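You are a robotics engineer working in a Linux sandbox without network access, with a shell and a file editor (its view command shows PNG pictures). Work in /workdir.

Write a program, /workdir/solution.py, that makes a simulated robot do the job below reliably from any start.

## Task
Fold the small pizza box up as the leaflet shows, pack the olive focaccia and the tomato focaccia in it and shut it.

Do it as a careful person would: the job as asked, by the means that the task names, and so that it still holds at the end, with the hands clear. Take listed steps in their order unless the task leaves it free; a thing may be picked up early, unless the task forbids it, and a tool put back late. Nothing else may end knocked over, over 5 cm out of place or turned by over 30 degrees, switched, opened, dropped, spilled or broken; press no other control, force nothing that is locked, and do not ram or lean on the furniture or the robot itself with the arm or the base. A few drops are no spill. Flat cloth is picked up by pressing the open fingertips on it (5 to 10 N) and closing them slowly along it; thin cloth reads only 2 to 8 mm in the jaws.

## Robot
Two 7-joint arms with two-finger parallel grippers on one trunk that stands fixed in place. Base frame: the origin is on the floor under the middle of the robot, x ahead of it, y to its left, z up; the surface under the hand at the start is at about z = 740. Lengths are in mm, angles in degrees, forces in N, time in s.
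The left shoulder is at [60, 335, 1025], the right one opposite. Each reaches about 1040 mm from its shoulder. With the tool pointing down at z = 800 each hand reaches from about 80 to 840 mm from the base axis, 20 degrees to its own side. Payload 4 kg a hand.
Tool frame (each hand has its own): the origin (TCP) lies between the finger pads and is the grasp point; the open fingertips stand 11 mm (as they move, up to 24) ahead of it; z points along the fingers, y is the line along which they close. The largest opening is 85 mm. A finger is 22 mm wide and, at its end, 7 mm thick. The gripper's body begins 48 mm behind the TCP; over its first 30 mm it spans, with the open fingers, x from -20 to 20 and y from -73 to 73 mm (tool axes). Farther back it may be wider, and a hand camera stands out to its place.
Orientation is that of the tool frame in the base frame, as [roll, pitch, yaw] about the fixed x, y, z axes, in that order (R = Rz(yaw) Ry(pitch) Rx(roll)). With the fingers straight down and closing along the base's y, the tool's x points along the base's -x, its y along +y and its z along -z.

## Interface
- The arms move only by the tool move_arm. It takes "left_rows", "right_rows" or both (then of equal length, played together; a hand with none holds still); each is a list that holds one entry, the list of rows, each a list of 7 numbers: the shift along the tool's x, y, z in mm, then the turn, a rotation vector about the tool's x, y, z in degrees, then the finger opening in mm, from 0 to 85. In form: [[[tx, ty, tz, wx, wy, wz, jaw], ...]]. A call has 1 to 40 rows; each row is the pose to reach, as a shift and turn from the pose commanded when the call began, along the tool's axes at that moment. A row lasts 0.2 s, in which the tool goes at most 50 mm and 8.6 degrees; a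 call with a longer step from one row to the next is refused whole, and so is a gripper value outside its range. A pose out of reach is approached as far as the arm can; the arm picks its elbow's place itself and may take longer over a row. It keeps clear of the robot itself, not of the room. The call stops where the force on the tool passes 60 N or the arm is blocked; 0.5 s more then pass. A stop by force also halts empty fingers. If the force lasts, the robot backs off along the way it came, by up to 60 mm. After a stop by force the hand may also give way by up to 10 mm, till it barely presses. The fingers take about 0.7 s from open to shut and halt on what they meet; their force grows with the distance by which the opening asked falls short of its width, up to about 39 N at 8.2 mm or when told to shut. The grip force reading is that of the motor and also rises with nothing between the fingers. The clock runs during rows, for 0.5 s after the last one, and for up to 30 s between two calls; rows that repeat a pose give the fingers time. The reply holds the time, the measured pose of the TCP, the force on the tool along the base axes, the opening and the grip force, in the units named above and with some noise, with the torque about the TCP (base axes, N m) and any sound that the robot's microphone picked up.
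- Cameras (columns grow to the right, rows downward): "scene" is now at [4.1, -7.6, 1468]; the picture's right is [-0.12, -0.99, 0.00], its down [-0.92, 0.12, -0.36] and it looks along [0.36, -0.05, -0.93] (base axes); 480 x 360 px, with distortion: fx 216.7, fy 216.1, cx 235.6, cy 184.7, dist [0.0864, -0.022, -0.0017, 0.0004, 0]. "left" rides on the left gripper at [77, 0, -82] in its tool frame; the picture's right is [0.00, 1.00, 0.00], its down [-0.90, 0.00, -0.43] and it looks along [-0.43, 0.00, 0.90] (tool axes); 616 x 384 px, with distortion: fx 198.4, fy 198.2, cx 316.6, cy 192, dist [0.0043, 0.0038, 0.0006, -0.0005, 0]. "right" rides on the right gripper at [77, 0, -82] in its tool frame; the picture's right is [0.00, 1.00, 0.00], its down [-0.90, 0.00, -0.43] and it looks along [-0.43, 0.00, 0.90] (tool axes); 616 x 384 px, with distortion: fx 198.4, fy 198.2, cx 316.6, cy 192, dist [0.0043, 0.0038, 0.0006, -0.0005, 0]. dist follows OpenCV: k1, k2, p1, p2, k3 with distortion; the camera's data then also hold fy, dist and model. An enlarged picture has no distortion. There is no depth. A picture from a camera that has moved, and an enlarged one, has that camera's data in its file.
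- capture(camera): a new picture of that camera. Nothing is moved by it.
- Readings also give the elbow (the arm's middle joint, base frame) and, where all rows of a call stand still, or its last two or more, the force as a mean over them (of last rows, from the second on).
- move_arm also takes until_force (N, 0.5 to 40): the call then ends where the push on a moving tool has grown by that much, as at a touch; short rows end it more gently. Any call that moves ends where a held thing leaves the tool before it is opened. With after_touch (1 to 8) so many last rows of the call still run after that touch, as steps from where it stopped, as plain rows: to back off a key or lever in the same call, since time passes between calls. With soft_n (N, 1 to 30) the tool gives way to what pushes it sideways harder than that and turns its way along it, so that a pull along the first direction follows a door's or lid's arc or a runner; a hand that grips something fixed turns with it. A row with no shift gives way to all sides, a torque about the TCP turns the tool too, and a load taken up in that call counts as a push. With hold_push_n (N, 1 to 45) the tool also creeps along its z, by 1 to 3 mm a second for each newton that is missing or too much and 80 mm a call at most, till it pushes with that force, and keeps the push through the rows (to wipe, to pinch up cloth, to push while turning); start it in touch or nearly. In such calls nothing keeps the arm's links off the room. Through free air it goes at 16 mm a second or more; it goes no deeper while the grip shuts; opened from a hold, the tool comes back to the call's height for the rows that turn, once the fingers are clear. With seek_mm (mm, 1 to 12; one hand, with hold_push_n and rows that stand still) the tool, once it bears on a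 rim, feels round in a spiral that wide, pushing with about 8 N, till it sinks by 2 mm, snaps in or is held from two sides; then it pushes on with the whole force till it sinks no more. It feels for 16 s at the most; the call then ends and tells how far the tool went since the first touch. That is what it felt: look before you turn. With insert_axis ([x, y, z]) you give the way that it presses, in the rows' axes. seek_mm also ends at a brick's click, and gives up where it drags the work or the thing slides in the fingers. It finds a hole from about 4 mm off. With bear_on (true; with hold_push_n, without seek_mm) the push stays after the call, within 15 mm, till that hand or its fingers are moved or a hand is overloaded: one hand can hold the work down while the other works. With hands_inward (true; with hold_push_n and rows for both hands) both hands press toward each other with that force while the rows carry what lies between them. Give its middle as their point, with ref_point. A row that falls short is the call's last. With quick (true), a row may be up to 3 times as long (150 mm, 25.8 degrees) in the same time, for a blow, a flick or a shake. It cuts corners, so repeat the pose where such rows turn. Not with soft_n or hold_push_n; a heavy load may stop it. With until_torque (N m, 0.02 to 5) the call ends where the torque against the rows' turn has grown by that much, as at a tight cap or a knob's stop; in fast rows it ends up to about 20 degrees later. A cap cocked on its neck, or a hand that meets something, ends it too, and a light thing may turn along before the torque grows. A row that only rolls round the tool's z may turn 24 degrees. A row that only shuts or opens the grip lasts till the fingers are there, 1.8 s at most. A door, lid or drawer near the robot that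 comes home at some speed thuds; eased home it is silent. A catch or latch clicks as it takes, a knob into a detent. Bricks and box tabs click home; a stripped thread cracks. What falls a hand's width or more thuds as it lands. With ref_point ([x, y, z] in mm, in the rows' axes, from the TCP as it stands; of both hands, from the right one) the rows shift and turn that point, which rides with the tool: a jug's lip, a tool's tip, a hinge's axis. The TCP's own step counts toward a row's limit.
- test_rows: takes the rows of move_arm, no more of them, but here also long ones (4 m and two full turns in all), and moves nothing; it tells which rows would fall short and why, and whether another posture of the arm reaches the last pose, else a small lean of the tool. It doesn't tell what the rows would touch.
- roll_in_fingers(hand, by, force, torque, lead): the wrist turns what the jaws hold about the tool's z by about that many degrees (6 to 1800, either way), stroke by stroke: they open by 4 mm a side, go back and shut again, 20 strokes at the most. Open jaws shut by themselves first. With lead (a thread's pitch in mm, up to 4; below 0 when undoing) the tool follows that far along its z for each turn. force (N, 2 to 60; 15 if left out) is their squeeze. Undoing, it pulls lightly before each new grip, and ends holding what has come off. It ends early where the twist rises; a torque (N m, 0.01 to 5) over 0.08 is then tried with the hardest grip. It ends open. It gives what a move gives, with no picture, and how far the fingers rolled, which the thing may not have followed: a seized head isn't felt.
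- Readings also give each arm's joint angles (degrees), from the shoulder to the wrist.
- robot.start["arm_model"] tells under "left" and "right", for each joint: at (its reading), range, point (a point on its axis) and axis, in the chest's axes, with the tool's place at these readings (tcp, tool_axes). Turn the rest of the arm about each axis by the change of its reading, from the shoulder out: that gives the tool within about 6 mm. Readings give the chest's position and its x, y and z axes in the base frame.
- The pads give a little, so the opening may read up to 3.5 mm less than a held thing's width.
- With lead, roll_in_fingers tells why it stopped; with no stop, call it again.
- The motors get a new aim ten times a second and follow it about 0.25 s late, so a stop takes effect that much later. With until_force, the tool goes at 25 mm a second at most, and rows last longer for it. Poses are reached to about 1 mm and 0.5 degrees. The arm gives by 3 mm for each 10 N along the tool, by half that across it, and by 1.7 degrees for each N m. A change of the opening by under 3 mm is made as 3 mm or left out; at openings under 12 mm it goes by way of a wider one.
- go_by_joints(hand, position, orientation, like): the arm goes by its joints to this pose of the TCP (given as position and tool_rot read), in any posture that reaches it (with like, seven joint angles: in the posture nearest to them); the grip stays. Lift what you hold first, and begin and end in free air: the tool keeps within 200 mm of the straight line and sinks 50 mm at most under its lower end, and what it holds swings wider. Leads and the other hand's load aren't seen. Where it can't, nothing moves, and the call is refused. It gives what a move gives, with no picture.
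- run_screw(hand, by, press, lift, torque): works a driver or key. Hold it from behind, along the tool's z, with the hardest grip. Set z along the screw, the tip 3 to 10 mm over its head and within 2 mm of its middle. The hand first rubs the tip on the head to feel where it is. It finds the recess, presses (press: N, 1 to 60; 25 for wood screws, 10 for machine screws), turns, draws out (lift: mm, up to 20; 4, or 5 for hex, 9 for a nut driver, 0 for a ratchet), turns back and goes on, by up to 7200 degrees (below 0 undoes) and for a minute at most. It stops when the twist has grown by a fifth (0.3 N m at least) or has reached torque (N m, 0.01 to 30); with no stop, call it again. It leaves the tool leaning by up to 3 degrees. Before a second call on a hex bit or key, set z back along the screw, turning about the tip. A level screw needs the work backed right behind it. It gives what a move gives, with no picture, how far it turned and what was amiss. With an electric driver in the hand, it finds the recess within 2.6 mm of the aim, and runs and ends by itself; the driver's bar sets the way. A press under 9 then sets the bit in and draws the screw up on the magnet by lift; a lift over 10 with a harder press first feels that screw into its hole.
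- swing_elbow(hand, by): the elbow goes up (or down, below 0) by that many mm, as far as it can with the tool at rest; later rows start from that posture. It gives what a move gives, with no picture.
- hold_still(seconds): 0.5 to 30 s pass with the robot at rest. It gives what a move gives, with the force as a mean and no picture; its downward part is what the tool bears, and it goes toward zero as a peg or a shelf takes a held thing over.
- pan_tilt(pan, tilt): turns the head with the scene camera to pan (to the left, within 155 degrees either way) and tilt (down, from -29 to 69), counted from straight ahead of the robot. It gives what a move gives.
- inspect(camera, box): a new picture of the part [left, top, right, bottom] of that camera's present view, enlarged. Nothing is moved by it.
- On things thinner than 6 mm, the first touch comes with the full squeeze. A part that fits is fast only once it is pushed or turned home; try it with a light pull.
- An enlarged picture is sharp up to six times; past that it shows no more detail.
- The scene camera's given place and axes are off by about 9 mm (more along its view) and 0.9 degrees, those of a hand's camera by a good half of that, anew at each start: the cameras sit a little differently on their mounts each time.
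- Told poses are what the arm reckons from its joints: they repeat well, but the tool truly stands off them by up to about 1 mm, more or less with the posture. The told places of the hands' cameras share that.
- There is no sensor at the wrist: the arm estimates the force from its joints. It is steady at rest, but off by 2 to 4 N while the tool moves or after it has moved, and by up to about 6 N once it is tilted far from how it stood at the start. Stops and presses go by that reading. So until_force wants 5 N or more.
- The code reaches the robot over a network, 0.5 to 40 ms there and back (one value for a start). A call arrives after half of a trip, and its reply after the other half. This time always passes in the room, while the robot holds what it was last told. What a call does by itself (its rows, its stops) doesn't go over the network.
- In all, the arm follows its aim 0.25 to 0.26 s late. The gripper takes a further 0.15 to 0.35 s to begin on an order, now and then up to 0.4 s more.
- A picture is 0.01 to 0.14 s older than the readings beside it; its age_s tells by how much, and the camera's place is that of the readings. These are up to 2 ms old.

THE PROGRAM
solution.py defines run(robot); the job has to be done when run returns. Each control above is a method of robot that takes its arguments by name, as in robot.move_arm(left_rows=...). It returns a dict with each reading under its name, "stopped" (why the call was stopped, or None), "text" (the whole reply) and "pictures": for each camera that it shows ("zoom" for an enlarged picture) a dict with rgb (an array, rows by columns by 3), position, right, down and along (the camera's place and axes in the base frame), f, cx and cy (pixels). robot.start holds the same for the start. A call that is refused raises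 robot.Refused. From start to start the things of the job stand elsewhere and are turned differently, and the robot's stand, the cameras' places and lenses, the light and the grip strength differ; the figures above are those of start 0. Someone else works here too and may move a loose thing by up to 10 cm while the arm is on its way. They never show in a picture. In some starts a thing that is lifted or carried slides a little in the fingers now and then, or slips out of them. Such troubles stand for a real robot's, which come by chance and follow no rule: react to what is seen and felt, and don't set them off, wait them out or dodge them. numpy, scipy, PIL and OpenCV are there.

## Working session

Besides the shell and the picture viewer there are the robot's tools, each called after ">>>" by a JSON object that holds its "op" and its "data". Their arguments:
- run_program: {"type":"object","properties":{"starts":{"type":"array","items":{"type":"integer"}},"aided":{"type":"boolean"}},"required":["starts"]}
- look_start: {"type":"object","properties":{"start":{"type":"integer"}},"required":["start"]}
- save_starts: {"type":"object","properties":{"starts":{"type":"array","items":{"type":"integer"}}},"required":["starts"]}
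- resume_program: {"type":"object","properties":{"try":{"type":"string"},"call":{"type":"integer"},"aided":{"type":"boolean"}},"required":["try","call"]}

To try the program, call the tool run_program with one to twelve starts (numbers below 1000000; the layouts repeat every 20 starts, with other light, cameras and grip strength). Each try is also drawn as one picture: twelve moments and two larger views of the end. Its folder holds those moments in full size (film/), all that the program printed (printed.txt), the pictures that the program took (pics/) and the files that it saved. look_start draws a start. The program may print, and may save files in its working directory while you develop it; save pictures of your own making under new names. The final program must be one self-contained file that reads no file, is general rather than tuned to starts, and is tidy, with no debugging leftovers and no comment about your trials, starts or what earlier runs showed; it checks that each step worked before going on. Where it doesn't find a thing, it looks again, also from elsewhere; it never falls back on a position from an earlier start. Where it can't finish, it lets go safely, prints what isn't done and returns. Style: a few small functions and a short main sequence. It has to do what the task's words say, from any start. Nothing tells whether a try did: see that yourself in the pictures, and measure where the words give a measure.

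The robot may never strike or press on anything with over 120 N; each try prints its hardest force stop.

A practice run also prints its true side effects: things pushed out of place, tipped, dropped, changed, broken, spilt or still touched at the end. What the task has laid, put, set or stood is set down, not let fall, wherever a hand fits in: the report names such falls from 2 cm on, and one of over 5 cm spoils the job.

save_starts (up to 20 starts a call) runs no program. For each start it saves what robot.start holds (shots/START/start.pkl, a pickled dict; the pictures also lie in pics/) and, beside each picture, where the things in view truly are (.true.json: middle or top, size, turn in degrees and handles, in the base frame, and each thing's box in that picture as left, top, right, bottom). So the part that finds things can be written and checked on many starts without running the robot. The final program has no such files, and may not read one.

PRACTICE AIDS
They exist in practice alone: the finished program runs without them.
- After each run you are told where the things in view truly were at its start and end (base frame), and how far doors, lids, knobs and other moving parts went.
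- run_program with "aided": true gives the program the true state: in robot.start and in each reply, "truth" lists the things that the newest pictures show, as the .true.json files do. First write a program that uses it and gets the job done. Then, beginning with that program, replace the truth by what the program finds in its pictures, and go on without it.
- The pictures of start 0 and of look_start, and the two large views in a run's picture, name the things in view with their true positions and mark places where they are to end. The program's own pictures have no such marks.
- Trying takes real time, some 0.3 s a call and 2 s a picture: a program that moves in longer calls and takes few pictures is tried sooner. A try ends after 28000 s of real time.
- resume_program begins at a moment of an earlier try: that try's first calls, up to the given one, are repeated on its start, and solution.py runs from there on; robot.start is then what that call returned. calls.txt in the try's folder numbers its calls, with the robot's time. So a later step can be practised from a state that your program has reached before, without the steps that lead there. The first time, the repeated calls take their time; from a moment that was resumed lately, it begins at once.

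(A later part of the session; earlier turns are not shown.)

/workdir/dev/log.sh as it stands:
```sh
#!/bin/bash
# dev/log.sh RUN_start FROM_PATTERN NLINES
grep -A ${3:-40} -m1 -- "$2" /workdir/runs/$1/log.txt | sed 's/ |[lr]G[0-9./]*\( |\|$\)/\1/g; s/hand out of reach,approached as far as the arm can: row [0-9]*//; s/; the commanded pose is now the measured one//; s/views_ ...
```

>>> {"op": "run_program", "data": {"starts": [15,0,13,16,9,7,6], "aided": true}}

```text
start 15: the program ran to its end; ended at 726 s after 382 calls; force stops 0; side effects: none; picture: runs/047_start15/film.png
truly, at the start (base frame, mm): small pizza box middle [499.0, 70.0, 741.0], turned -122.0 degrees; olive focaccia middle [399.0, -223.0, 758.0], turned -20.0 degrees; small pizza box inside top [500.0, 69.0, 743.0], turned -122.0 degrees; tomato focaccia middle [478.0, -249.0, 758.0], turned -16.0 degrees; small pizza box left side middle [560.0, 166.0, 741.0], turned to 0.0 degrees (shut 90.0, open 0.0); small pizza box back wall middle [588.0, 13.0, 741.0], turned to -0.0 degrees (shut 90.0, open 0.0); small pizza box left back ear middle [649.0, 109.0, 741.0], turned to 0.0 degrees (shut 90.0, open 0.0); small pizza box front wall middle [409.0, 127.0, 741.0], turned to -0.0 degrees (shut 90.0, open 0.0); small pizza box left front ear middle [469.0, 223.0, 741.0], turned to -0.0 degrees (shut 90.0, open 0.0); small pizza box wall top middle [386.0, 142.0, 741.0], turned to -0.0 degrees (shut 90.0, open 0.0); small pizza box right side middle [438.0, -26.0, 741.0], turned to 0.0 degrees (shut 90.0, open 0.0); small pizza box inner wall middle [362.0, 157.0, 741.0], turned to 0.0 degrees (shut 90.0, open 0.0); small pizza box right back ear middle [527.0, -82.0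, 741.0], turned to 0.0 degrees (shut 90.0, open 0.0); small pizza box right front ear middle [347.0, 32.0, 741.0], turned to -0.0 degrees (shut 90.0, open 0.0); small pizza box lid middle [674.0, -41.0, 741.0], turned to 0.0 degrees (shut 90.0, open 0.0); small pizza box left lid wing middle [732.0, 44.0, 741.0], turned to 0.0 degrees (shut 90.0, open 0.0)
truly, at the end (base frame, mm): small pizza box middle [357.0, 68.0, 741.0], turned -88.0 degrees; olive focaccia middle [357.0, 103.0, 752.0], turned -88.0 degrees; small pizza box inside top [359.0, 68.0, 743.0], turned -88.0 degrees; tomato focaccia middle [361.0, 38.0, 752.0], turned -88.0 degrees; small pizza box lid flap middle [507.0, 73.0, 946.0], turned to -4.4 degrees (shut 90.0, open 0.0); small pizza box left lid wing middle [466.0, 153.0, 859.0], turned to 99.1 degrees (shut 90.0, open 0.0); small pizza box right lid wing middle [472.0, -10.0, 859.0], turned to 99.1 degrees (shut 90.0, open 0.0); small pizza box lid middle [487.0, 72.0, 852.0], turned to 33.2 degrees (shut 90.0, open 0.0); small pizza box right side middle [360.0, -22.0, 766.0], turned to 89.2 degrees (shut 90.0, open 0.0); small pizza box right back ear middle [435.0, 8.0, 766.0], turned to 94.5 degrees (shut 90.0, open 0.0); small pizza box left back ear middle [430.0, 132.0, 766.0], turned to 95.4 degrees (shut 90.0, open 0.0); small pizza box left side middle [354.0, 157.0, 766.0], turned to 89.0 degrees (shut 90.0, open 0.0); small pizza box wall top middle [279.0, 65.0, 791.0], turned to 85.7 degrees (shut 90.0, open 0.0); small pizza box back wall middle [456.0, 71.0, 759.0], turned to 45.9 degrees (shut 90.0, open 0.0); small pizza box inner wall middle [282.0, 65.0, 767.0], turned to 93.4 degrees (shut 90.0, open 0.0); small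 pizza box front wall middle [275.0, 65.0, 766.0], turned to 89.4 degrees (shut 90.0, open 0.0)
truly, parts that move: small pizza box left side turns from 90 (shut) to 0 (open) degrees: 0 at the start, 0 to 145.2 on the way, 89 at the end; small pizza box back wall turns from 90 (shut) to 0 (open) degrees: -0 at the start, -0.4 to 90.7 on the way, 45.9 at the end; small pizza box left back ear turns from 90 (shut) to 0 (open) degrees: 0 at the start, -26.7 to 172 on the way, 95.4 at the end; small pizza box front wall turns from 90 (shut) to 0 (open) degrees: -0 at the start, -0 to 90.6 on the way, 89.4 at the end; small pizza box left front ear turns from 90 (shut) to 0 (open) degrees: -0 at the start, -26.8 to 147.5 on the way, 89.6 at the end; small pizza box wall top turns from 90 (shut) to 0 (open) degrees: -0 at the start, -0 to 89.3 on the way, 85.7 at the end; small pizza box right side turns from 90 (shut) to 0 (open) degrees: 0 at the start, 0 to 156.9 on the way, 89.2 at the end; small pizza box inner wall turns from 90 (shut) to 0 (open) degrees: 0 at the start, 0 to 143.6 on the way, 93.4 at the end
shut: right hand out of reach, approached as far as the arm can: row 2 (row 2: joint 4 at its end (1 is at the shoulder); short by 16.0 mm and 0.0 degrees)
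shut: right hand out of reach, approached as far as the arm can: row 4 (row 4: joint 4 at its end (1 is at the shoulder); short by 11.0 mm and 0.0 degrees)
shut: right hand out of reach, approached as far as the arm can: row 2 (row 2: joint 4 at its end (1 is at the shoulder); short by 15.0 mm and 0.0 degrees)
shut: right hand out of reach, approached as far as the arm can: row 4 (row 4: joint 4 at its end (1 is at the shoulder); short by 22.0 mm and 0.0 degrees)
Not done: back wall and lid would not fold

start 0: the program ran to its end; ended at 690 s after 388 calls; force stops 0; side effects: none; picture: runs/047_start0/film.png
truly, at the start (base frame, mm): small pizza box middle [488.0, 159.0, 741.0], turned -106.0 degrees; olive focaccia middle [357.0, -179.0, 758.0], turned 36.0 degrees; small pizza box inside top [490.0, 159.0, 743.0], turned -106.0 degrees; tomato focaccia middle [423.0, -127.0, 758.0], turned 40.0 degrees; focaccia board middle [390.0, -153.0, 744.0], turned 38.0 degrees; small pizza box front wall middle [386.0, 189.0, 741.0], turned to -0.0 degrees (shut 90.0, open 0.0); small pizza box wall top middle [359.0, 196.0, 741.0], turned to -0.0 degrees (shut 90.0, open 0.0); small pizza box inner wall middle [333.0, 204.0, 741.0], turned to 0.0 degrees (shut 90.0, open 0.0); small pizza box right front ear middle [354.0, 80.0, 741.0], turned to -0.0 degrees (shut 90.0, open 0.0); small pizza box left front ear middle [416.0, 298.0, 741.0], turned to -0.0 degrees (shut 90.0, open 0.0); small pizza box right side middle [457.0, 50.0, 741.0], turned to 0.0 degrees (shut 90.0, open 0.0); small pizza box left side middle [520.0, 269.0, 741.0], turned to 0.0 degrees (shut 90.0, open 0.0); small pizza box back wall middle [591.0, 130.0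, 741.0], turned to -0.0 degrees (shut 90.0, open 0.0); small pizza box right back ear middle [559.0, 21.0, 741.0], turned to 0.0 degrees (shut 90.0, open 0.0); small pizza box left back ear middle [621.0, 239.0, 741.0], turned to 0.0 degrees (shut 90.0, open 0.0); small yellow t-shirt middle [648.0, -411.0, 772.0], its own corners (two of the hem, then the upper outer ends) [[569.0, -415.0, 741.0], [641.0, -407.0, 741.0], [697.0, -509.0, 741.0], [593.0, -334.0, 741.0]], the middle of its top edge [732.0, -434.0, 745.0], 21% lying open
truly, at the end (base frame, mm): small pizza box middle [328.0, 125.0, 741.0], turned -88.0 degrees; olive focaccia middle [326.0, 161.0, 752.0], turned 92.0 degrees; small pizza box inside top [329.0, 126.0, 743.0], turned -88.0 degrees; tomato focaccia middle [327.0, 94.0, 752.0], turned 92.0 degrees; small pizza box lid flap middle [463.0, 130.0, 949.0], turned to 10.2 degrees (shut 90.0, open 0.0); small pizza box left lid wing middle [432.0, 211.0, 859.0], turned to 99.2 degrees (shut 90.0, open 0.0); small pizza box right lid wing middle [438.0, 48.0, 859.0], turned to 99.0 degrees (shut 90.0, open 0.0); small pizza box lid middle [453.0, 130.0, 854.0], turned to 34.5 degrees (shut 90.0, open 0.0); small pizza box left back ear middle [401.0, 190.0, 766.0], turned to 94.4 degrees (shut 90.0, open 0.0); small pizza box right back ear middle [406.0, 66.0, 766.0], turned to 94.1 degrees (shut 90.0, open 0.0); small pizza box back wall middle [426.0, 129.0, 760.0], turned to 47.5 degrees (shut 90.0, open 0.0); small pizza box right side middle [330.0, 36.0, 766.0], turned to 89.1 degrees (shut 90.0, open 0.0); small pizza box left side middle [325.0, 215.0, 766.0], turned to 89.1 degrees (shut 90.0, open 0.0); focaccia board middle [390.0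, -153.0, 744.0], turned 38.0 degrees; small pizza box wall top middle [249.0, 123.0, 791.0], turned to 82.5 degrees (shut 90.0, open 0.0); small pizza box left front ear middle [247.0, 183.0, 766.0], turned to 89.6 degrees (shut 90.0, open 0.0)
truly, parts that move: small pizza box front wall turns from 90 (shut) to 0 (open) degrees: -0 at the start, -0 to 90.7 on the way, 89.5 at the end; small pizza box wall top turns from 90 (shut) to 0 (open) degrees: -0 at the start, -0 to 86 on the way, 82.5 at the end; small pizza box inner wall turns from 90 (shut) to 0 (open) degrees: 0 at the start, 0 to 145.6 on the way, 96.6 at the end; small pizza box right front ear turns from 90 (shut) to 0 (open) degrees: -0 at the start, -43.6 to 146 on the way, 89.6 at the end; small pizza box left front ear turns from 90 (shut) to 0 (open) degrees: -0 at the start, -44.6 to 145.9 on the way, 89.6 at the end; small pizza box right side turns from 90 (shut) to 0 (open) degrees: 0 at the start, 0 to 150 on the way, 89.1 at the end; small pizza box left side turns from 90 (shut) to 0 (open) degrees: 0 at the start, 0 to 150.1 on the way, 89.1 at the end; small pizza box back wall turns from 90 (shut) to 0 (open) degrees: -0 at the start, -0.5 to 90.7 on the way, 47.5 at the end
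shut: right hand out of reach, approached as far as the arm can: row 5 (row 5: joint 4 at its end (1 is at the shoulder); short by 17.0 mm and 0.0 degrees)
shut: right hand out of reach, approached as far as the arm can: row 4 (row 4: joint 4 at its end (1 is at the shoulder); short by 6.0 mm and 0.0 degrees)

start 13: the program ran to its end; ended at 649 s after 363 calls; force stops 0; side effects: none; picture: runs/047_start13/film.png
truly, at the start (base frame, mm): small pizza box middle [436.0, 177.0, 741.0], turned 20.0 degrees; olive focaccia middle [405.0, -146.0, 758.0], turned -69.0 degrees; small pizza box inside top [435.0, 178.0, 743.0], turned 20.0 degrees; tomato focaccia middle [438.0, -223.0, 758.0], turned -65.0 degrees; focaccia board middle [421.0, -184.0, 744.0], turned -67.0 degrees; small pizza box right side middle [543.0, 215.0, 741.0], turned to 0.0 degrees (shut 90.0, open 0.0); small pizza box right back ear middle [507.0, 315.0, 741.0], turned to 0.0 degrees (shut 90.0, open 0.0); small pizza box back wall middle [400.0, 277.0, 741.0], turned to -0.0 degrees (shut 90.0, open 0.0); small pizza box right front ear middle [579.0, 114.0, 741.0], turned to -0.0 degrees (shut 90.0, open 0.0); small pizza box front wall middle [472.0, 77.0, 741.0], turned to -0.0 degrees (shut 90.0, open 0.0); small pizza box wall top middle [481.0, 50.0, 741.0], turned to -0.0 degrees (shut 90.0, open 0.0); small pizza box left side middle [329.0, 138.0, 741.0], turned to 0.0 degrees (shut 90.0, open 0.0); small pizza box inner wall middle [491.0, 25.0, 741.0], turned to -0.0 degrees (shut 90.0, open 0.0); small pizza box right lid wing middle [462.0, 410.0, 741.0], turned to 0.0 degrees (shut 90.0, open 0.0); small pizza box lid middle [365.0, 371.0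, 741.0], turned to -0.0 degrees (shut 90.0, open 0.0); small pizza box left back ear middle [293.0, 237.0, 741.0], turned to 0.0 degrees (shut 90.0, open 0.0)
truly, at the end (base frame, mm): small pizza box middle [363.0, 101.0, 741.0], turned -88.0 degrees; olive focaccia middle [359.0, 132.0, 752.0], turned -88.0 degrees; small pizza box inside top [364.0, 101.0, 743.0], turned -88.0 degrees; tomato focaccia middle [362.0, 66.0, 752.0], turned -88.0 degrees; small pizza box lid flap middle [553.0, 107.0, 929.0], turned to 6.8 degrees (shut 90.0, open 0.0); small pizza box left lid wing middle [497.0, 187.0, 851.0], turned to 99.1 degrees (shut 90.0, open 0.0); small pizza box right lid wing middle [502.0, 24.0, 851.0], turned to 99.0 degrees (shut 90.0, open 0.0); small pizza box lid middle [515.0, 106.0, 841.0], turned to 28.3 degrees (shut 90.0, open 0.0); small pizza box right back ear middle [441.0, 41.0, 766.0], turned to 94.5 degrees (shut 90.0, open 0.0); small pizza box left back ear middle [436.0, 165.0, 767.0], turned to 95.2 degrees (shut 90.0, open 0.0); small pizza box right side middle [365.0, 12.0, 766.0], turned to 88.9 degrees (shut 90.0, open 0.0); small pizza box left side middle [360.0, 190.0, 766.0], turned to 88.7 degrees (shut 90.0, open 0.0); small pizza box back wall middle [464.0, 104.0, 756.0], turned to 37.1 degrees (shut 90.0, open 0.0); focaccia board middle [421.0, -184.0, 744.0], turned -67.0 degrees; small pizza box wall top middle [284.0, 98.0, 791.0], turned to 80.5 degrees (shut 90.0, open 0.0); small pizza box left front ear middle [282.0, 159.0, 767.0], turned to 89.6 degrees (shut 90.0, open 0.0)
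truly, parts that move: small pizza box right side turns from 90 (shut) to 0 (open) degrees: 0 at the start, 0 to 148 on the way, 88.9 at the end; small pizza box right back ear turns from 90 (shut) to 0 (open) degrees: 0 at the start, -36.2 to 171 on the way, 94.5 at the end; small pizza box back wall turns from 90 (shut) to 0 (open) degrees: -0 at the start, -0.2 to 90.7 on the way, 37.1 at the end; small pizza box right front ear turns from 90 (shut) to 0 (open) degrees: -0 at the start, -36.2 to 145.8 on the way, 89.6 at the end; small pizza box front wall turns from 90 (shut) to 0 (open) degrees: -0 at the start, -0 to 90.6 on the way, 89.5 at the end; small pizza box wall top turns from 90 (shut) to 0 (open) degrees: -0 at the start, -0 to 84 on the way, 80.5 at the end; small pizza box left side turns from 90 (shut) to 0 (open) degrees: 0 at the start, 0 to 146.3 on the way, 88.7 at the end; small pizza box inner wall turns from 90 (shut) to 0 (open) degrees: -0 at the start, -0 to 142.9 on the way, 98.5 at the end
shut: right hand out of reach, approached as far as the arm can: row 4 (row 4: joint 4 at its end (1 is at the shoulder); short by 9.0 mm and 0.0 degrees)
Not done: the box is not seen clearly

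start 16: the program ran to its end; ended at 723 s after 396 calls; force stops 0; side effects: pizza lid is still touched; picture: runs/047_start16/film.png
truly, at the start (base frame, mm): small pizza box middle [493.0, 309.0, 741.0], turned -87.0 degrees; olive focaccia middle [479.0, -7.0, 758.0], turned 106.0 degrees; small pizza box inside top [495.0, 310.0, 743.0], turned -87.0 degrees; tomato focaccia middle [453.0, 73.0, 758.0], turned 110.0 degrees; focaccia board middle [466.0, 33.0, 744.0], turned 108.0 degrees; small pizza box left side middle [488.0, 423.0, 741.0], turned to 0.0 degrees (shut 90.0, open 0.0); pizza box leaflet middle [706.0, 660.0, 873.0], turned -89.0 degrees; small pizza box left back ear middle [594.0, 428.0, 741.0], turned to 0.0 degrees (shut 90.0, open 0.0); small pizza box left front ear middle [381.0, 418.0, 741.0], turned to -0.0 degrees (shut 90.0, open 0.0); small pizza box right front ear middle [391.0, 191.0, 741.0], turned to -0.0 degrees (shut 90.0, open 0.0); small pizza box left lid wing middle [699.0, 422.0, 741.0], turned to 0.0 degrees (shut 90.0, open 0.0); small pizza box back wall middle [600.0, 314.0, 741.0], turned to -0.0 degrees (shut 90.0, open 0.0); small pizza box right side middle [499.0, 196.0, 741.0], turned to 0.0 degrees (shut 90.0, open 0.0); small pizza box front wall middle [387.0, 305.0, 741.0], turned to -0.0 degrees (shut 90.0, open 0.0); small pizza box wall top middle [359.0, 303.0, 741.0], turned to -0.0 degrees (shut 90.0, open 0.0); small pizza box inner wall middle [332.0, 302.0, 741.0], turned to 0.0 degrees (shut 90.0, open 0.0)
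truly, at the end (base frame, mm): small pizza box middle [330.0, 296.0, 741.0], turned -87.0 degrees; olive focaccia middle [332.0, 329.0, 752.0], turned 95.0 degrees; small pizza box inside top [332.0, 296.0, 743.0], turned -87.0 degrees; tomato focaccia middle [337.0, 263.0, 752.0], turned 93.0 degrees; small pizza box lid flap middle [403.0, 300.0, 948.0], turned to 41.8 degrees (shut 90.0, open 0.0); small pizza box wall top middle [252.0, 292.0, 790.0], turned to 93.1 degrees (shut 90.0, open 0.0); small pizza box lid middle [428.0, 301.0, 859.0], turned to 39.4 degrees (shut 90.0, open 0.0); small pizza box front wall middle [249.0, 292.0, 766.0], turned to 89.4 degrees (shut 90.0, open 0.0); small pizza box inner wall middle [256.0, 292.0, 766.0], turned to 86.0 degrees (shut 90.0, open 0.0); small pizza box right lid wing middle [413.0, 218.0, 860.0], turned to 99.0 degrees (shut 90.0, open 0.0); small pizza box left lid wing middle [405.0, 381.0, 860.0], turned to 99.1 degrees (shut 90.0, open 0.0); small pizza box left front ear middle [249.0, 352.0, 766.0], turned to 89.6 degrees (shut 90.0, open 0.0); small pizza box right side middle [335.0, 207.0, 766.0], turned to 89.6 degrees (shut 90.0, open 0.0); small pizza box back wall middle [425.0, 301.0, 762.0], turned to 57.9 degrees (shut 90.0, open 0.0); small pizza box right back ear middle [409.0, 238.0, 766.0], turned to 94.8 degrees (shut 90.0, open 0.0); small pizza box left back ear middle [403.0, 361.0, 766.0], turned to 95.2 degrees (shut 90.0, open 0.0)
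truly, parts that move: small pizza box left side turns from 90 (shut) to 0 (open) degrees: 0 at the start, 0 to 145.4 on the way, 89.6 at the end; small pizza box left back ear turns from 90 (shut) to 0 (open) degrees: 0 at the start, -27.2 to 172 on the way, 95.2 at the end; small pizza box left front ear turns from 90 (shut) to 0 (open) degrees: -0 at the start, -27.2 to 146 on the way, 89.6 at the end; small pizza box right front ear turns from 90 (shut) to 0 (open) degrees: -0 at the start, -56.1 to 145.7 on the way, 89.6 at the end; small pizza box left lid wing turns from 90 (shut) to 0 (open) degrees: 0 at the start, 0 to 172 on the way, 99.1 at the end; small pizza box back wall turns from 90 (shut) to 0 (open) degrees: -0 at the start, -0.4 to 90.7 on the way, 57.9 at the end; small pizza box right side turns from 90 (shut) to 0 (open) degrees: 0 at the start, 0 to 154 on the way, 89.6 at the end; small pizza box front wall turns from 90 (shut) to 0 (open) degrees: -0 at the start, -0 to 90.5 on the way, 89.4 at the end
fold_front: the inner wall does not close on the ears
shut: right hand out of reach, approached as far as the arm can: row 5 (row 5: the arm would meet the other arm; short by 7.0 mm and 10.0 degrees)
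shut: right hand out of reach, approached as far as the arm can: row 8 (row 8: the arm would meet the other arm; short by 7.0 mm and 9.0 degrees)
Not done: right hand out of reach, approached as far as the arm can: row 1 (row 1: the arm would meet the other arm; short by 28.0 mm and 0.0 degrees)

start 9: the program ran to its end; ended at 351 s after 184 calls; force stops 0; side effects: none; picture: runs/047_start9/film.png
truly, at the start (base frame, mm): small pizza box middle [505.0, 229.0, 741.0], turned -94.0 degrees; olive focaccia middle [586.0, -69.0, 758.0], turned 74.0 degrees; small pizza box inside top [507.0, 229.0, 743.0], turned -94.0 degrees; tomato focaccia middle [606.0, 13.0, 758.0], turned 78.0 degrees; small pizza box left side middle [514.0, 343.0, 741.0], turned to 0.0 degrees (shut 90.0, open 0.0); small pizza box left front ear middle [407.0, 350.0, 741.0], turned to -0.0 degrees (shut 90.0, open 0.0); small pizza box left back ear middle [619.0, 335.0, 741.0], turned to 0.0 degrees (shut 90.0, open 0.0); small pizza box front wall middle [399.0, 237.0, 741.0], turned to -0.0 degrees (shut 90.0, open 0.0); focaccia board middle [596.0, -28.0, 744.0], turned 76.0 degrees; small pizza box back wall middle [611.0, 222.0, 741.0], turned to -0.0 degrees (shut 90.0, open 0.0); small pizza box wall top middle [372.0, 239.0, 741.0], turned to -0.0 degrees (shut 90.0, open 0.0); small pizza box inner wall middle [344.0, 241.0, 741.0], turned to -0.0 degrees (shut 90.0, open 0.0); small pizza box left lid wing middle [723.0, 317.0, 741.0], turned to 0.0 degrees (shut 90.0, open 0.0); pizza box leaflet middle [751.0, 602.0, 873.0], turned -85.0 degrees; small pizza box right side middle [497.0, 116.0, 741.0], turned to 0.0 degrees (shut 90.0, open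 0.0); small pizza box lid middle [712.0, 214.0, 741.0], turned to 0.0 degrees (shut 90.0, open 0.0)
truly, at the end (base frame, mm): small pizza box middle [500.0, 234.0, 742.0], turned -101.0 degrees; olive focaccia middle [586.0, -69.0, 758.0], turned 74.0 degrees; small pizza box inside top [502.0, 233.0, 743.0], turned -101.0 degrees; tomato focaccia middle [606.0, 13.0, 758.0], turned 78.0 degrees; small pizza box left side middle [518.0, 324.0, 766.0], turned to 82.5 degrees (shut 90.0, open 0.0); small pizza box right back ear middle [572.0, 153.0, 769.0], turned to 74.7 degrees (shut 90.0, open 0.0); small pizza box left back ear middle [597.0, 282.0, 769.0], turned to 73.7 degrees (shut 90.0, open 0.0); small pizza box right side middle [483.0, 144.0, 766.0], turned to 83.7 degrees (shut 90.0, open 0.0); small pizza box left front ear middle [428.0, 313.0, 769.0], turned to 73.8 degrees (shut 90.0, open 0.0); focaccia board middle [596.0, -28.0, 744.0], turned 76.0 degrees; small pizza box right lid wing middle [687.0, 92.0, 742.0], turned to 0.0 degrees (shut 90.0, open 0.0); small pizza box back wall middle [605.0, 213.0, 742.0], turned to 0.0 degrees (shut 90.0, open 0.0); small pizza box right front ear middle [404.0, 188.0, 769.0], turned to 74.3 degrees (shut 90.0, open 0.0); small pizza box left lid wing middle [727.0, 295.0, 742.0], turned to 0.0 degrees (shut 90.0, open 0.0); small pizza box lid middle [704.0, 194.0, 742.0], turned to -0.0 degrees (shut 90.0, open 0.0); small pizza box front wall middle [396.0, 254.0, 742.0], turned to 0.0 degrees (shut 90.0, open 0.0)
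truly, parts that move: small pizza box left side turns from 90 (shut) to 0 (open) degrees: 0 at the start, 0 to 150.9 on the way, 82.5 at the end; small pizza box left front ear turns from 90 (shut) to 0 (open) degrees: -0 at the start, -45.1 to 145.6 on the way, 73.8 at the end; small pizza box left back ear turns from 90 (shut) to 0 (open) degrees: 0 at the start, -45 to 146.1 on the way, 73.7 at the end; small pizza box front wall turns from 90 (shut) to 0 (open) degrees: -0 at the start, -0 to -0 on the way, 0 at the end; small pizza box back wall turns from 90 (shut) to 0 (open) degrees: -0 at the start, -0 to -0 on the way, 0 at the end; small pizza box wall top turns from 90 (shut) to 0 (open) degrees: -0 at the start, -0 to -0 on the way, -0 at the end; small pizza box inner wall turns from 90 (shut) to 0 (open) degrees: -0 at the start, -0 to -0 on the way, 0 at the end; small pizza box left lid wing turns from 90 (shut) to 0 (open) degrees: 0 at the start, 0 to 0 on the way, 0 at the end
curl_front: the edge of the inner wall slipped off the finger
Not done: inner wall would not fold

start 7: the program ran to its end; ended at 638 s after 342 calls; force stops 0; side effects: none; picture: runs/047_start7/film.png
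truly, at the start (base frame, mm): small pizza box middle [410.0, 212.0, 741.0], turned -69.0 degrees; olive focaccia middle [512.0, -3.0, 758.0], turned -92.0 degrees; small pizza box inside top [411.0, 212.0, 743.0], turned -69.0 degrees; tomato focaccia middle [512.0, -87.0, 758.0], turned -88.0 degrees; small pizza box back wall middle [509.0, 250.0, 741.0], turned to -0.0 degrees (shut 90.0, open 0.0); small pizza box left back ear middle [468.0, 356.0, 741.0], turned to 0.0 degrees (shut 90.0, open 0.0); small pizza box left side middle [369.0, 318.0, 741.0], turned to 0.0 degrees (shut 90.0, open 0.0); focaccia board middle [512.0, -45.0, 744.0], turned -90.0 degrees; small pizza box lid middle [603.0, 286.0, 741.0], turned to 0.0 degrees (shut 90.0, open 0.0); small pizza box left lid wing middle [569.0, 383.0, 741.0], turned to 0.0 degrees (shut 90.0, open 0.0); small pizza box right back ear middle [549.0, 144.0, 741.0], turned to 0.0 degrees (shut 90.0, open 0.0); small pizza box right side middle [450.0, 106.0, 741.0], turned to 0.0 degrees (shut 90.0, open 0.0); small pizza box front wall middle [310.0, 174.0, 741.0], turned to -0.0 degrees (shut 90.0, open 0.0); small pizza box right lid wing middle [643.0, 190.0, 741.0], turned to 0.0 degrees (shut 90.0, open 0.0); small pizza box left front ear middle [269.0, 279.0, 741.0], turned to -0.0 degrees (shut 90.0, open 0.0); small pizza box wall top middle [284.0, 164.0, 741.0], turned to -0.0 degrees (shut 90.0, open 0.0)
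truly, at the end (base frame, mm): small pizza box middle [378.0, 203.0, 741.0], turned -89.0 degrees; small pizza box inside top [380.0, 203.0, 743.0], turned -89.0 degrees; small pizza box right lid wing middle [383.0, 121.0, 768.0], turned to 99.1 degrees (shut 90.0, open 0.0); small pizza box left lid wing middle [381.0, 284.0, 768.0], turned to 99.2 degrees (shut 90.0, open 0.0); small pizza box right side middle [379.0, 113.0, 766.0], turned to 89.6 degrees (shut 90.0, open 0.0); small pizza box left side middle [377.0, 292.0, 766.0], turned to 89.6 degrees (shut 90.0, open 0.0); small pizza box lid middle [384.0, 203.0, 787.0], turned to 93.9 degrees (shut 90.0, open 0.0); small pizza box back wall middle [460.0, 203.0, 766.0], turned to 88.5 degrees (shut 90.0, open 0.0); focaccia board middle [512.0, -45.0, 744.0], turned -90.0 degrees; small pizza box right front ear middle [300.0, 142.0, 766.0], turned to 89.6 degrees (shut 90.0, open 0.0); small pizza box wall top middle [299.0, 202.0, 791.0], turned to 85.3 degrees (shut 90.0, open 0.0); small pizza box inner wall middle [303.0, 202.0, 767.0], turned to 93.9 degrees (shut 90.0, open 0.0); small pizza box lid flap middle [307.0, 202.0, 764.0], turned to 85.9 degrees (shut 90.0, open 0.0); small pizza box front wall middle [296.0, 202.0, 766.0], turned to 89.4 degrees (shut 90.0, open 0.0); pizza box leaflet middle [791.0, 584.0, 873.0], turned -103.0 degrees
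truly, parts that move: small pizza box back wall turns from 90 (shut) to 0 (open) degrees: -0 at the start, -1.5 to 90.7 on the way, 88.5 at the end; small pizza box left back ear turns from 90 (shut) to 0 (open) degrees: 0 at the start, -32 to 171 on the way, 89.5 at the end; small pizza box left side turns from 90 (shut) to 0 (open) degrees: 0 at the start, 0 to 146.7 on the way, 89.6 at the end; small pizza box lid turns from 90 (shut) to 0 (open) degrees: 0 at the start, -0.5 to 93.9 on the way, 93.9 at the end; small pizza box left lid wing turns from 90 (shut) to 0 (open) degrees: 0 at the start, 0 to 172 on the way, 99.2 at the end; small pizza box right back ear turns from 90 (shut) to 0 (open) degrees: 0 at the start, -53 to 172 on the way, 89.5 at the end; small pizza box right side turns from 90 (shut) to 0 (open) degrees: 0 at the start, 0 to 153.1 on the way, 89.6 at the end; small pizza box front wall turns from 90 (shut) to 0 (open) degrees: -0 at the start, -0 to 90.8 on the way, 89.4 at the end

start 6: the program ran to its end; ended at 828 s after 441 calls; force stops 0; side effects: none; picture: runs/047_start6/film.png
truly, at the start (base frame, mm): small pizza box middle [435.0, 308.0, 741.0], turned -107.0 degrees; olive focaccia middle [383.0, 47.0, 758.0], turned -87.0 degrees; small pizza box inside top [437.0, 307.0, 743.0], turned -107.0 degrees; tomato focaccia middle [391.0, -37.0, 758.0], turned -83.0 degrees; pizza box leaflet middle [631.0, 670.0, 873.0], turned -91.0 degrees; small pizza box left side middle [469.0, 416.0, 741.0], turned to 0.0 degrees (shut 90.0, open 0.0); focaccia board middle [387.0, 5.0, 744.0], turned -85.0 degrees; small pizza box left front ear middle [367.0, 448.0, 741.0], turned to -0.0 degrees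 (shut 90.0, open 0.0); small pizza box left back ear middle [570.0, 384.0, 741.0], turned to 0.0 degrees (shut 90.0, open 0.0); small pizza box front wall middle [334.0, 340.0, 741.0], turned to -0.0 degrees (shut 90.0, open 0.0); small pizza box right side middle [401.0, 200.0, 741.0], turned to 0.0 degrees (shut 90.0, open 0.0); small pizza box left lid wing middle [667.0, 343.0, 741.0], turned to 0.0 degrees (shut 90.0, open 0.0); small pizza box right back ear middle [502.0, 168.0, 741.0], turned to 0.0 degrees (shut 90.0, open 0.0); small pizza box wall top middle [307.0, 348.0, 741.0], turned to -0.0 degrees (shut 90.0, open 0.0); small pizza box back wall middle [536.0, 276.0, 741.0], turned to -0.0 degrees (shut 90.0, open 0.0); small pizza box inner wall middle [281.0, 356.0, 741.0], turned to 0.0 degrees (shut 90.0, open 0.0)
truly, at the end (base frame, mm): small pizza box middle [344.0, 216.0, 741.0], turned -89.0 degrees; small pizza box inside top [346.0, 216.0, 743.0], turned -89.0 degrees; small pizza box right lid wing middle [351.0, 134.0, 768.0], turned to 99.1 degrees (shut 90.0, open 0.0); small pizza box left lid wing middle [347.0, 297.0, 768.0], turned to 99.0 degrees (shut 90.0, open 0.0); small pizza box right side middle [346.0, 127.0, 766.0], turned to 89.7 degrees (shut 90.0, open 0.0); small pizza box left side middle [342.0, 305.0, 766.0], turned to 89.7 degrees (shut 90.0, open 0.0); small pizza box lid middle [351.0, 216.0, 787.0], turned to 94.8 degrees (shut 90.0, open 0.0); focaccia board middle [387.0, 5.0, 744.0], turned -85.0 degrees; small pizza box back wall middle [427.0, 218.0, 766.0], turned to 87.6 degrees (shut 90.0, open 0.0); small pizza box left front ear middle [264.0, 274.0, 766.0], turned to 89.6 degrees (shut 90.0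, open 0.0); small pizza box wall top middle [266.0, 214.0, 790.0], turned to 92.9 degrees (shut 90.0, open 0.0); small pizza box lid flap middle [273.0, 214.0, 764.0], turned to 83.3 degrees (shut 90.0, open 0.0); small pizza box inner wall middle [269.0, 214.0, 766.0], turned to 87.6 degrees (shut 90.0, open 0.0); small pizza box front wall middle [262.0, 214.0, 766.0], turned to 89.5 degrees (shut 90.0, open 0.0); pizza box leaflet middle [631.0, 670.0, 873.0], turned -91.0 degrees
truly, parts that move: small pizza box left side turns from 90 (shut) to 0 (open) degrees: 0 at the start, 0 to 148.2 on the way, 89.7 at the end; small pizza box left front ear turns from 90 (shut) to 0 (open) degrees: -0 at the start, -36.5 to 145.6 on the way, 89.6 at the end; small pizza box left back ear turns from 90 (shut) to 0 (open) degrees: 0 at the start, -36.4 to 171.3 on the way, 89.7 at the end; small pizza box front wall turns from 90 (shut) to 0 (open) degrees: -0 at the start, -0 to 90.5 on the way, 89.5 at the end; small pizza box right side turns from 90 (shut) to 0 (open) degrees: 0 at the start, 0 to 158.2 on the way, 89.7 at the end; small pizza box left lid wing turns from 90 (shut) to 0 (open) degrees: 0 at the start, 0 to 172 on the way, 99 at the end; small pizza box right back ear turns from 90 (shut) to 0 (open) degrees: 0 at the start, -70.3 to 172 on the way, 89.8 at the end; small pizza box wall top turns from 90 (shut) to 0 (open) degrees: -0 at the start, -0 to 129.3 on the way, 92.9 at the end
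Not done: back wall and lid would not fold
```

```bash
cd /workdir
dev/log.sh 047_start9 "## curl_front" 26 140; for s in 15 0 13 16 7 6; do echo "== $s"; grep -E "==|##|PRINT" runs/047_start$s/log.txt | sed 's/ == look//; s/box=\[[^]]*\] //; s/share=//; s/t=[0-9]* //' | cut -c1-90 | sed -n '/fold_side/,$p' | tr '\n' ';' | cut -c1-1500; echo; done
```

```text
123 ## curl_front ()
124 hold_down:643  E[19,42]
125 press:287 box=(508,232,741,-101) |lF[-2,0,19]
126 press:290  |lF[0,1,36]
127 press:290  |lF[0,1,38]
128 crease:746  |lF[0,1,38] |rF[-3,-1,4]
129 crease:747  |lF[0,1,37] |rF[-16,3,4]
130 crease:748  |lF[0,1,38]
PRINT curl_front: the edge of the inner wall slipped off the finger
131 let_go:278  |lF[0,1,38]
132 let_go:278 box=(508,232,742,-101)
133 look:623  E[45,57]
137 == look t=267 box=[508.1,231.9,-101.0] err=[0.1,0.1,0.0] LFE=70/74 RBE=78/75 IW=40/-0 share=1.00
138 hold_down:643  E[20,43] |rF[-1,0,3]
139 press:287 box=(508,232,741,-101) |lF[-2,0,19]
140 press:290  |lF[-1,0,34]
141 press:290  |lF[-2,0,38]
142 crease:751  |lF[-1,-1,38] |rF[-3,-3,3]
143 crease:752  |lF[-1,0,38]
144 crease:755  |lF[-1,0,38]
145 crease:757  |lF[0,0,38]
146 crease:758  |lF[-1,0,38] |rF[-2,0,3]
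147 look:623 box=(506,233,742,-101) TEXT stopped in row 3 (left hand): the held thing left the tool
148 look:623  E[45,57] |lF[0,-2,-3]
149 spread:221  |lF[-1,-2,-3]
== 15
24 ## fold_side (-1,);44 err=[-1.4,1.1,-0.3]  0.89;44 ## fold_side (1,);64 err=[-2.0,0.9,-0.3] RS=66/70 0.80;81 err=[-1.5,0.7,-0.3]  0.87;81 ## fold_ears (-1,);98 err=[-1.4,0.5,-0.3] LFE=68/74 0.93;98 ## fold_ears (1,);115 err=[-1.6,0.6,0.4] LFE=68/74 0.96;115 ## curl_front ();133 err=[-0.9,0.3,0.3] LFE=68/74 IW=86/79 0.94;133 ## fold_front ();167 err=[-1.8,0.8,0.2]  0.94;177 err=[-1.3,1.2,0.2] IW=90/93 WT=90/86 0.73;177 ## fold_wing (-1,);197 err=[-1.2,1.3,0.1] IW=90/93 WT=90/86 0.72;197 ## fold_wing (1,);217 err=[-1.6,0.5,0.0] IW=90/93 WT=90/86 0.70;217 ## fold_flap ();235 err=[-1.4,-3.5,0.3] IW=90/93 WT=90/86 LF=44/56 0.60;235 ## raise_back ();256 err=[-1.3,-0.6,0.3] IW=90/93 WT=90/86 LF=44/56 0.59;273 err=[-1.2,0.0,-0.3] IW=90/93 WT=90/86 LF=42/47 BW=34/40 L=10/2 0.50;273 ## pack;293 err=[-1.4,-0.0,-0.4] IW=90/93 WT=90/86 LF=42/47 BW=34/40 L=10/2 0.48;313 err=[-1.2,0.2,-0.3] IW=90/93 WT=90/86 LF=42/47 BW=34/40 L=10/2 0.48;314 ## shut ();PRINT shut: right hand out of reach,approached as far as the arm can: row 2 (row 2: joint ;336 err=[-1.7,-4.7,-0.0] IW=90/93 WT=90/86 LF=42/-3 BW=2/45 L=56/32 0.49;PRINT shut: right hand out of reach,approached as far as the arm can: row 4 (row 4: joint ;347 err=[-1.3,1.1,0.3] IW=90/93 WT=90/86 LF=42/-3 BW=2/45 L=58/32 0.61;PRINT shut: right hand out of reach,approached as far as the arm can: row 2 (row 2: joint ;369 err=[-0.7,-11.6,0.2] IW=90/93 WT=90/86 LF=42/-4 BW=2/46 L=56/33 0.49;PRINT shut: right hand out of reach,approached as far a

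== 0
32 ## fold_side (-1,);52 err=[0.1,0.5,-0.7]  0.98;52 ## fold_side (1,);72 err=[0.2,0.7,-0.5]  0.90;72 ## fold_ears (-1,);89 err=[1.0,1.6,-0.5] LFE=70/74 LBE=78/73 0.94;89 ## fold_ears (1,);106 err=[0.1,1.3,-0.5] LFE=70/74 LBE=78/73 RFE=70/74 RBE=78/72 1.00;106 ## curl_front ();124 err=[0.5,0.6,-0.6] LFE=70/74 LBE=78/73 RFE=70/74 RBE=78/72 IW=84/80 1.00;124 ## fold_front ();158 err=[0.2,1.3,0.0] LFE=90/85 LBE=78/73 RFE=90/85 RBE=78/72 IW=90/82 WT=90/36 FW=32/51 0;191 err=[-0.1,1.0,-0.1] LBE=78/73 RBE=78/72 IW=90/94 WT=90/85 0.97;201 err=[0.2,-1.4,-0.1] LBE=78/73 RBE=78/72 IW=90/96 WT=90/83 0.85;201 ## fold_wing (-1,);221 err=[0.7,-1.8,-0.2] LBE=78/73 RBE=78/72 IW=90/96 WT=90/83 0.87;221 ## fold_wing (1,);241 err=[-0.0,-1.7,-0.0] LBE=78/73 RBE=78/72 IW=90/96 WT=90/83 0.87;241 ## fold_flap ();259 err=[0.5,-1.8,-0.5] LBE=78/73 RBE=78/72 IW=90/96 WT=90/82 LF=46/56 0.97;259 ## raise_back ();280 err=[0.0,-1.6,-0.5] IW=90/97 WT=90/82 LF=46/56 0.94;297 err=[0.6,-1.5,-0.3] IW=90/97 WT=90/82 LF=40/46 0.87;297 ## pack;317 err=[0.7,-1.8,-0.4] IW=90/97 WT=90/82 LF=40/46 0.85;338 err=[0.5,-1.9,-0.3] IW=90/97 WT=90/82 LF=40/46 0.85;339 ## shut ();PRINT shut: right hand out of reach,approached as far as the arm can: row 5 (row 5: joint ;361 err=[0.5,-1.2,0.2] IW=90/97 WT=90/82 LF=40/23 BW=2/46 L=72/33 0.58;PRINT shut: right hand out of reach,approached as far as the arm can: row 4 (row 4: joint ;388 err=[0.1,27.8,0.2] IW=90/97 WT=90/82 LF=40/10 BW=86/48 L=90/34 0.45;

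== 13
56 ## fold_side (-1,);76 err=[0.0,-0.6,0.1]  0.87;76 ## fold_side (1,);96 err=[0.3,-0.2,0.3]  0.87;96 ## fold_ears (-1,);113 err=[0.4,0.4,0.3] LFE=62/73 LBE=78/73 0.88;113 ## fold_ears (1,);130 err=[-0.3,-0.0,0.2] LFE=62/73 LBE=78/73 0.98;130 ## curl_front ();148 err=[0.5,-0.3,0.2] LFE=62/73 LBE=78/72 1.00;148 ## fold_front ();182 err=[0.7,-0.1,0.4] LBE=78/72 IW=90/96 WT=90/82 FW=86/90 1.01;192 err=[0.1,-0.0,0.3] LBE=78/72 IW=90/98 WT=90/81 0.79;192 ## fold_wing (-1,);212 err=[-0.5,-0.1,0.1] LBE=78/72 IW=90/98 WT=90/81 0.77;212 ## fold_wing (1,);232 err=[-0.5,0.1,0.2] LBE=78/72 RBE=76/73 IW=90/98 WT=90/81 0.76;232 ## fold_flap ();250 err=[-0.2,-4.9,-0.6] LBE=78/72 RBE=76/73 IW=90/98 WT=90/81 LF=40/56 0.72;250 ## raise_back ();271 err=[-0.2,-2.4,-0.5] IW=90/98 WT=90/81 LF=40/56 0.67;288 err=[0.3,-3.4,-0.2] IW=90/98 WT=90/80 LF=38/46 0.61;288 ## pack;308 err=[0.3,-2.5,-0.3] IW=90/98 WT=90/80 LF=38/46 0.60;328 err=[0.3,-2.9,-0.2] IW=90/98 WT=90/80 LF=38/46 0.62;329 ## shut ();PRINT shut: right hand out of reach,approached as far as the arm can: row 4 (row 4: joint ;361 err=[-19.9,164.3,12.8] IW=90/98 WT=90/80 LF=38/7 BW=90/37 L=90/28 0.29;PRINT Not done: the box is not seen clearly;

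== 16
40 ## fold_side (-1,);60 err=[-0.8,-1.3,0.4]  0.89;60 ## fold_side (1,);80 err=[-0.7,-0.9,-0.4]  0.86;80 ## fold_ears (-1,);97 err=[-0.5,-1.0,-0.3] LFE=70/73 0.90;97 ## fold_ears (1,);114 err=[-0.9,-1.3,-0.3] LFE=70/73 0.95;114 ## curl_front ();132 err=[-1.0,-1.2,-0.2] LFE=70/73 IW=86/8 1.00;132 ## fold_front ();PRINT fold_front: the inner wall does not close on the ears;172 err=[0.3,-0.7,-0.0] LFE=90/83 RFE=90/84 IW=90/36 WT=90/74 0.86;205 err=[-0.2,-1.3,-0.1] IW=90/87 0.99;215 err=[-0.7,-1.4,-0.1] IW=90/86 0.98;215 ## fold_wing (-1,);235 err=[-0.5,-1.7,-0.0] IW=90/86 0.99;235 ## fold_wing (1,);255 err=[-0.3,-1.8,-0.1] IW=90/86 0.98;255 ## fold_flap ();273 err=[-0.5,-1.0,-0.3] IW=90/86 0.99;273 ## raise_back ();295 err=[-0.2,-2.1,-0.1] IW=90/86 0.95;312 err=[-0.6,-1.5,0.4] IW=90/86 WT=90/93 LF=40/48 BW=32/40 L=10/-0 0.91;312 ## pack;332 err=[-0.5,-1.5,0.4] IW=90/86 WT=90/93 LF=40/48 BW=32/40 L=10/-0 0.93;352 err=[-0.7,-1.6,0.4] IW=90/86 WT=90/93 LF=40/48 BW=32/40 L=10/-0 0.92;353 ## shut ();PRINT shut: right hand out of reach,approached as far as the arm can: row 5 (row 5: the ar;376 err=[-0.3,-1.0,-0.0] IW=90/86 WT=90/93 LF=40/44 BW=0/47 L=82/34 0.56;PRINT shut: right hand out of reach,approached as far as the arm can: row 8 (row 8: the ar;394 err=[0.4,8.2,-0.0] IW=90/86 WT=90/93 BW=90/77 L=90/49 0.56;PRINT Not done: right hand out of reach,approached as far as the arm can: row 1 (row 1: th;

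== 7
30 ## fold_side (-1,);50 err=[0.2,0.9,0.0]  0.91;50 ## fold_side (1,);70 err=[0.5,1.1,0.2]  0.87;70 ## fold_ears (-1,);87 err=[1.2,1.5,0.3] LFE=70/73 0.91;87 ## fold_ears (1,);104 err=[0.4,1.6,0.3] LFE=70/73 RBE=80/76 0.96;104 ## curl_front ();122 err=[0.2,1.7,0.3] LFE=70/73 RBE=80/76 IW=86/79 1.00;122 ## fold_front ();157 err=[0.8,0.5,-0.3] RBE=80/76 0.98;173 err=[0.7,-0.1,-0.1] RBE=80/76 IW=90/94 WT=90/85 0.96;173 ## fold_wing (-1,);193 err=[-0.1,0.3,-0.2] RBE=80/76 IW=90/94 WT=90/85 0.97;193 ## fold_wing (1,);213 err=[0.4,-0.4,-0.1] RBE=80/76 IW=90/94 WT=90/85 0.97;213 ## fold_flap ();231 err=[0.5,0.1,0.2] RBE=80/76 IW=90/94 WT=90/85 LF=52/57 0.95;231 ## raise_back ();252 err=[0.7,-1.2,0.3] IW=90/94 WT=90/85 LF=52/57 0.93;269 err=[0.9,-0.2,0.6] IW=90/94 WT=90/85 LF=40/47 BW=36/41 L=8/2 0.96;269 ## pack;290 err=[1.0,-0.2,0.6] IW=90/94 WT=90/85 LF=40/47 BW=36/41 L=8/2 0.91;310 err=[1.0,-0.1,0.6] IW=90/94 WT=90/85 LF=40/47 BW=36/41 L=8/2 0.91;311 ## shut ();342 err=[0.9,-0.5,-0.3] LBE=95/90 RBE=95/90 IW=90/94 WT=90/85 LLW=90/99 RLW=90/99 L=90/94 ;

== 6
24 ## fold_side (-1,);44 err=[-1.1,0.2,0.1]  0.93;44 ## fold_side (1,);64 err=[-0.1,0.6,0.4]  0.91;64 ## fold_ears (-1,);81 err=[-0.7,0.8,0.5] LFE=66/73 0.95;81 ## fold_ears (1,);98 err=[-1.0,0.8,0.4] LFE=66/73 RBE=0/-17 1.00;115 err=[-0.1,0.9,0.4] LFE=66/73 1.00;115 ## curl_front ();133 err=[0.5,0.9,0.6] LFE=66/73 IW=82/10 0.95;133 ## fold_front ();167 err=[0.8,0.5,-0.0]  1.00;177 err=[-0.8,-1.1,-0.2]  0.97;177 ## fold_wing (-1,);197 err=[-0.2,-1.0,-0.3]  0.96;197 ## fold_wing (1,);217 err=[-0.2,-1.5,-0.0]  0.98;217 ## fold_flap ();235 err=[-0.0,-1.3,0.1] LF=50/56 0.97;235 ## raise_back ();256 err=[-0.2,-1.3,0.2] LF=50/56 0.90;273 err=[-0.3,-1.9,0.7] LF=40/46 L=8/4 0.88;273 ## pack;293 err=[-0.5,-1.9,0.7] LF=40/46 L=8/4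 0.90;313 err=[-0.4,-1.8,0.7] LF=40/46 L=8/4 0.91;314 ## shut ();346 err=[-0.6,-1.8,0.0] LBE=95/90 RBE=95/89 LLW=90/99 RLW=90/99 LF=88/85 L=6/95 0.79;377 err=[-0.5,-1.0,0.0] LBE=95/90 RBE=95/90 LLW=90/99 RLW=90/99 LF=88/83 L=6/95 0.81;408 err=[0.3,-1.3,0.2] LBE=95/90 RBE=95/90 LLW=90/99 RLW=90/99 LF=88/83 L=6/95 0.81;439 err=[0.3,-1.1,0.3] LBE=95/90 RBE=95/90 LLW=90/99 RLW=90/99 LF=88/83 L=4/95 0.70;PRINT Not done: back wall and lid would not fold;
```

```bash
cd /workdir; dev/log.sh 047_start0 "## shut" 22 140; grep -E "==" runs/047_start0/log.txt | sed -n '8,16p' | cut -c1-50 | tr '\n' ';'; echo; dev/log.sh 047_start16 "## shut" 20 150; dev/log.sh 047_start15 "## fold_side (1" 18 120 | grep crease
```

```text
339 ## shut ()
341 hold_down:643  E[11,50]
343 press:287 BW=39 olive=(381,158,753,91) box=(382,123,742,-89) |rF[-1,0,16]
344 press:290 tomat=(380,92,753,91) |rF[0,2,20]
345 press:290  |rF[0,2,20]
346 lower_lid:1035  |rF[0,2,20]
347 lower_lid:1036 BW=88 L=12 LF=47 olive=(380,158,753,91) tomat=(379,92,753,91) |rF[0,2,21]
348 lower_lid:1038 BW=91 L=23 tomat=(379,91,753,91) |lF[3,0,0] |rF[0,2,20]
349 lower_lid:1038 L=35 tomat=(379,91,753,90) |lF[3,0,1] |rF[0,2,21]
350 lower_lid:1038 L=45 box=(382,122,742,-89) |rF[-1,1,21]
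351 lower_lid:1038 L=53 |rF[0,1,21]
352 lower_lid:1041 L=65 box=(381,123,742,-89) tomat=(379,92,753,91) |lF[5,0,0] |rF[0,1,21]
353 lower_lid:1043 L=64 LF=39 olive=(378,158,752,91) box=(379,123,741,-89) tomat=(377,91,752,91) TEXT right  (row 5: joint 4 at its end ; sh
PRINT shut: right  (row 5: joint 4 at its end ; short by 17.0 mm and 0.0 degrees)
354 let_go:278 LF=20 olive=(377,159,752,90) box=(378,124,741,-90) tomat=(376,92,752,90)
355 let_go:278 BW=78 L=48 LF=21 olive=(370,159,752,91) box=(371,123,741,-89) tomat=(369,92,752,90)
356 look:623 BW=46 L=33 LF=23 olive=(370,160,752,91) box=(370,125,741,-89) tomat=(369,94,752,91) E[43,32]
357 look:623  E[56,30]
359 spread:221  E[49,45]
361 == look t=642 box=[368.8,124.4,-88.8] err=[0.5,-1.2,0.2] IW=90/97 WT=90/82 LF=40/23 BW=2/46 L=72/33 share=0.58
124 == look t=238 box=[435.7,137.6,-82.6] err=[0.5;158 == look t=287 box=[440.3,137.9,-83.0] err=[0.2;191 == look t=335 box=[439.0,139.2,-83.1] err=[-0.;201 == look t=347 box=[387.6,127.8,-90.1] err=[0.2;221 == look t=388 box=[386.2,127.3,-90.2] err=[0.7;241 == look t=429 box=[385.3,127.0,-90.0] err=[-0.;259 == look t=462 box=[383.2,124.5,-89.5] err=[0.5;280 == look t=505 box=[382.4,125.0,-89.5] err=[0.0;297 == look t=540 box=[380.5,122.3,-89.3] err=[0.6;
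353 ## shut ()
355 hold_down:643  E[1,6]
357 press:287  |rF[0,0,10]
358 press:290 olive=(360,322,753,86) |rF[1,-3,19]
359 press:290  |rF[1,-2,19]
360 lower_lid:1035  |rF[1,-2,19]
361 lower_lid:1036 BW=91 FW=90 L=8 LF=49 box=(353,290,742,-98) tomat=(354,257,753,83) |rF[2,-1,19]
362 lower_lid:1038 L=23 |rF[1,-1,19]
363 lower_lid:1038 L=34 |rF[1,0,18]
364 lower_lid:1038 L=45 |rF[1,-1,19]
365 lower_lid:1038 L=53 |rF[2,0,18]
366 lower_lid:1041 L=64 box=(353,291,742,-98) |lF[3,-4,-3] |rF[1,0,18]
367 lower_lid:1043 FW=89 LF=42 olive=(357,323,752,87) box=(351,291,741,-97) tomat=(352,257,752,84) |lF[1,-3,-2]
368 tuck_flap:1054  |lF[1,-3,-3] TEXT right  (row 5: the arm would meet the other arm; short by 7.0 mm and 10.0 degrees)
PRINT shut: right  (row 5: the arm would meet the other arm; short by 7.0 mm and 10.0 degrees)
369 let_go:278 BW=76 L=48 olive=(344,324,752,86) box=(338,293,741,-97) tomat=(339,259,752,84) |lF[1,-3,-2]
370 let_go:278  |lF[1,-3,-2] TEXT right  (row 9: the arm would meet the other arm; short by 6.0 mm and 0.0 degrees)
371 look:623 BW=47 L=34 LF=44 olive=(341,330,752,96) box=(340,296,741,-87) tomat=(346,263,752,93) E[22,14]
50 crease:746  |lF[-5,4,37] |rF[-1,-1,10]
51 crease:747  |lF[-5,5,37] |rF[-3,-15,10]
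52 crease:748 RS=44 |lF[-4,5,37] |rF[-4,-16,7]
53 crease:751 RS=18 |lF[-5,5,37]
54 crease:752 RBE=-3 RFE=-3 RS=136 |lF[-5,4,38] |rF[-1,-4,9]
55 crease:755 RBE=-34 RFE=-34 RS=147 |lF[-5,4,37] |rF[2,-4,5]
56 crease:757 RBE=-27 RFE=-27 RS=145 |lF[-5,4,37] |rF[2,-4,4]
57 crease:758 RBE=-13 RFE=-12 RS=70 box=(528,20,741,-92) |lF[-2,3,36]
```

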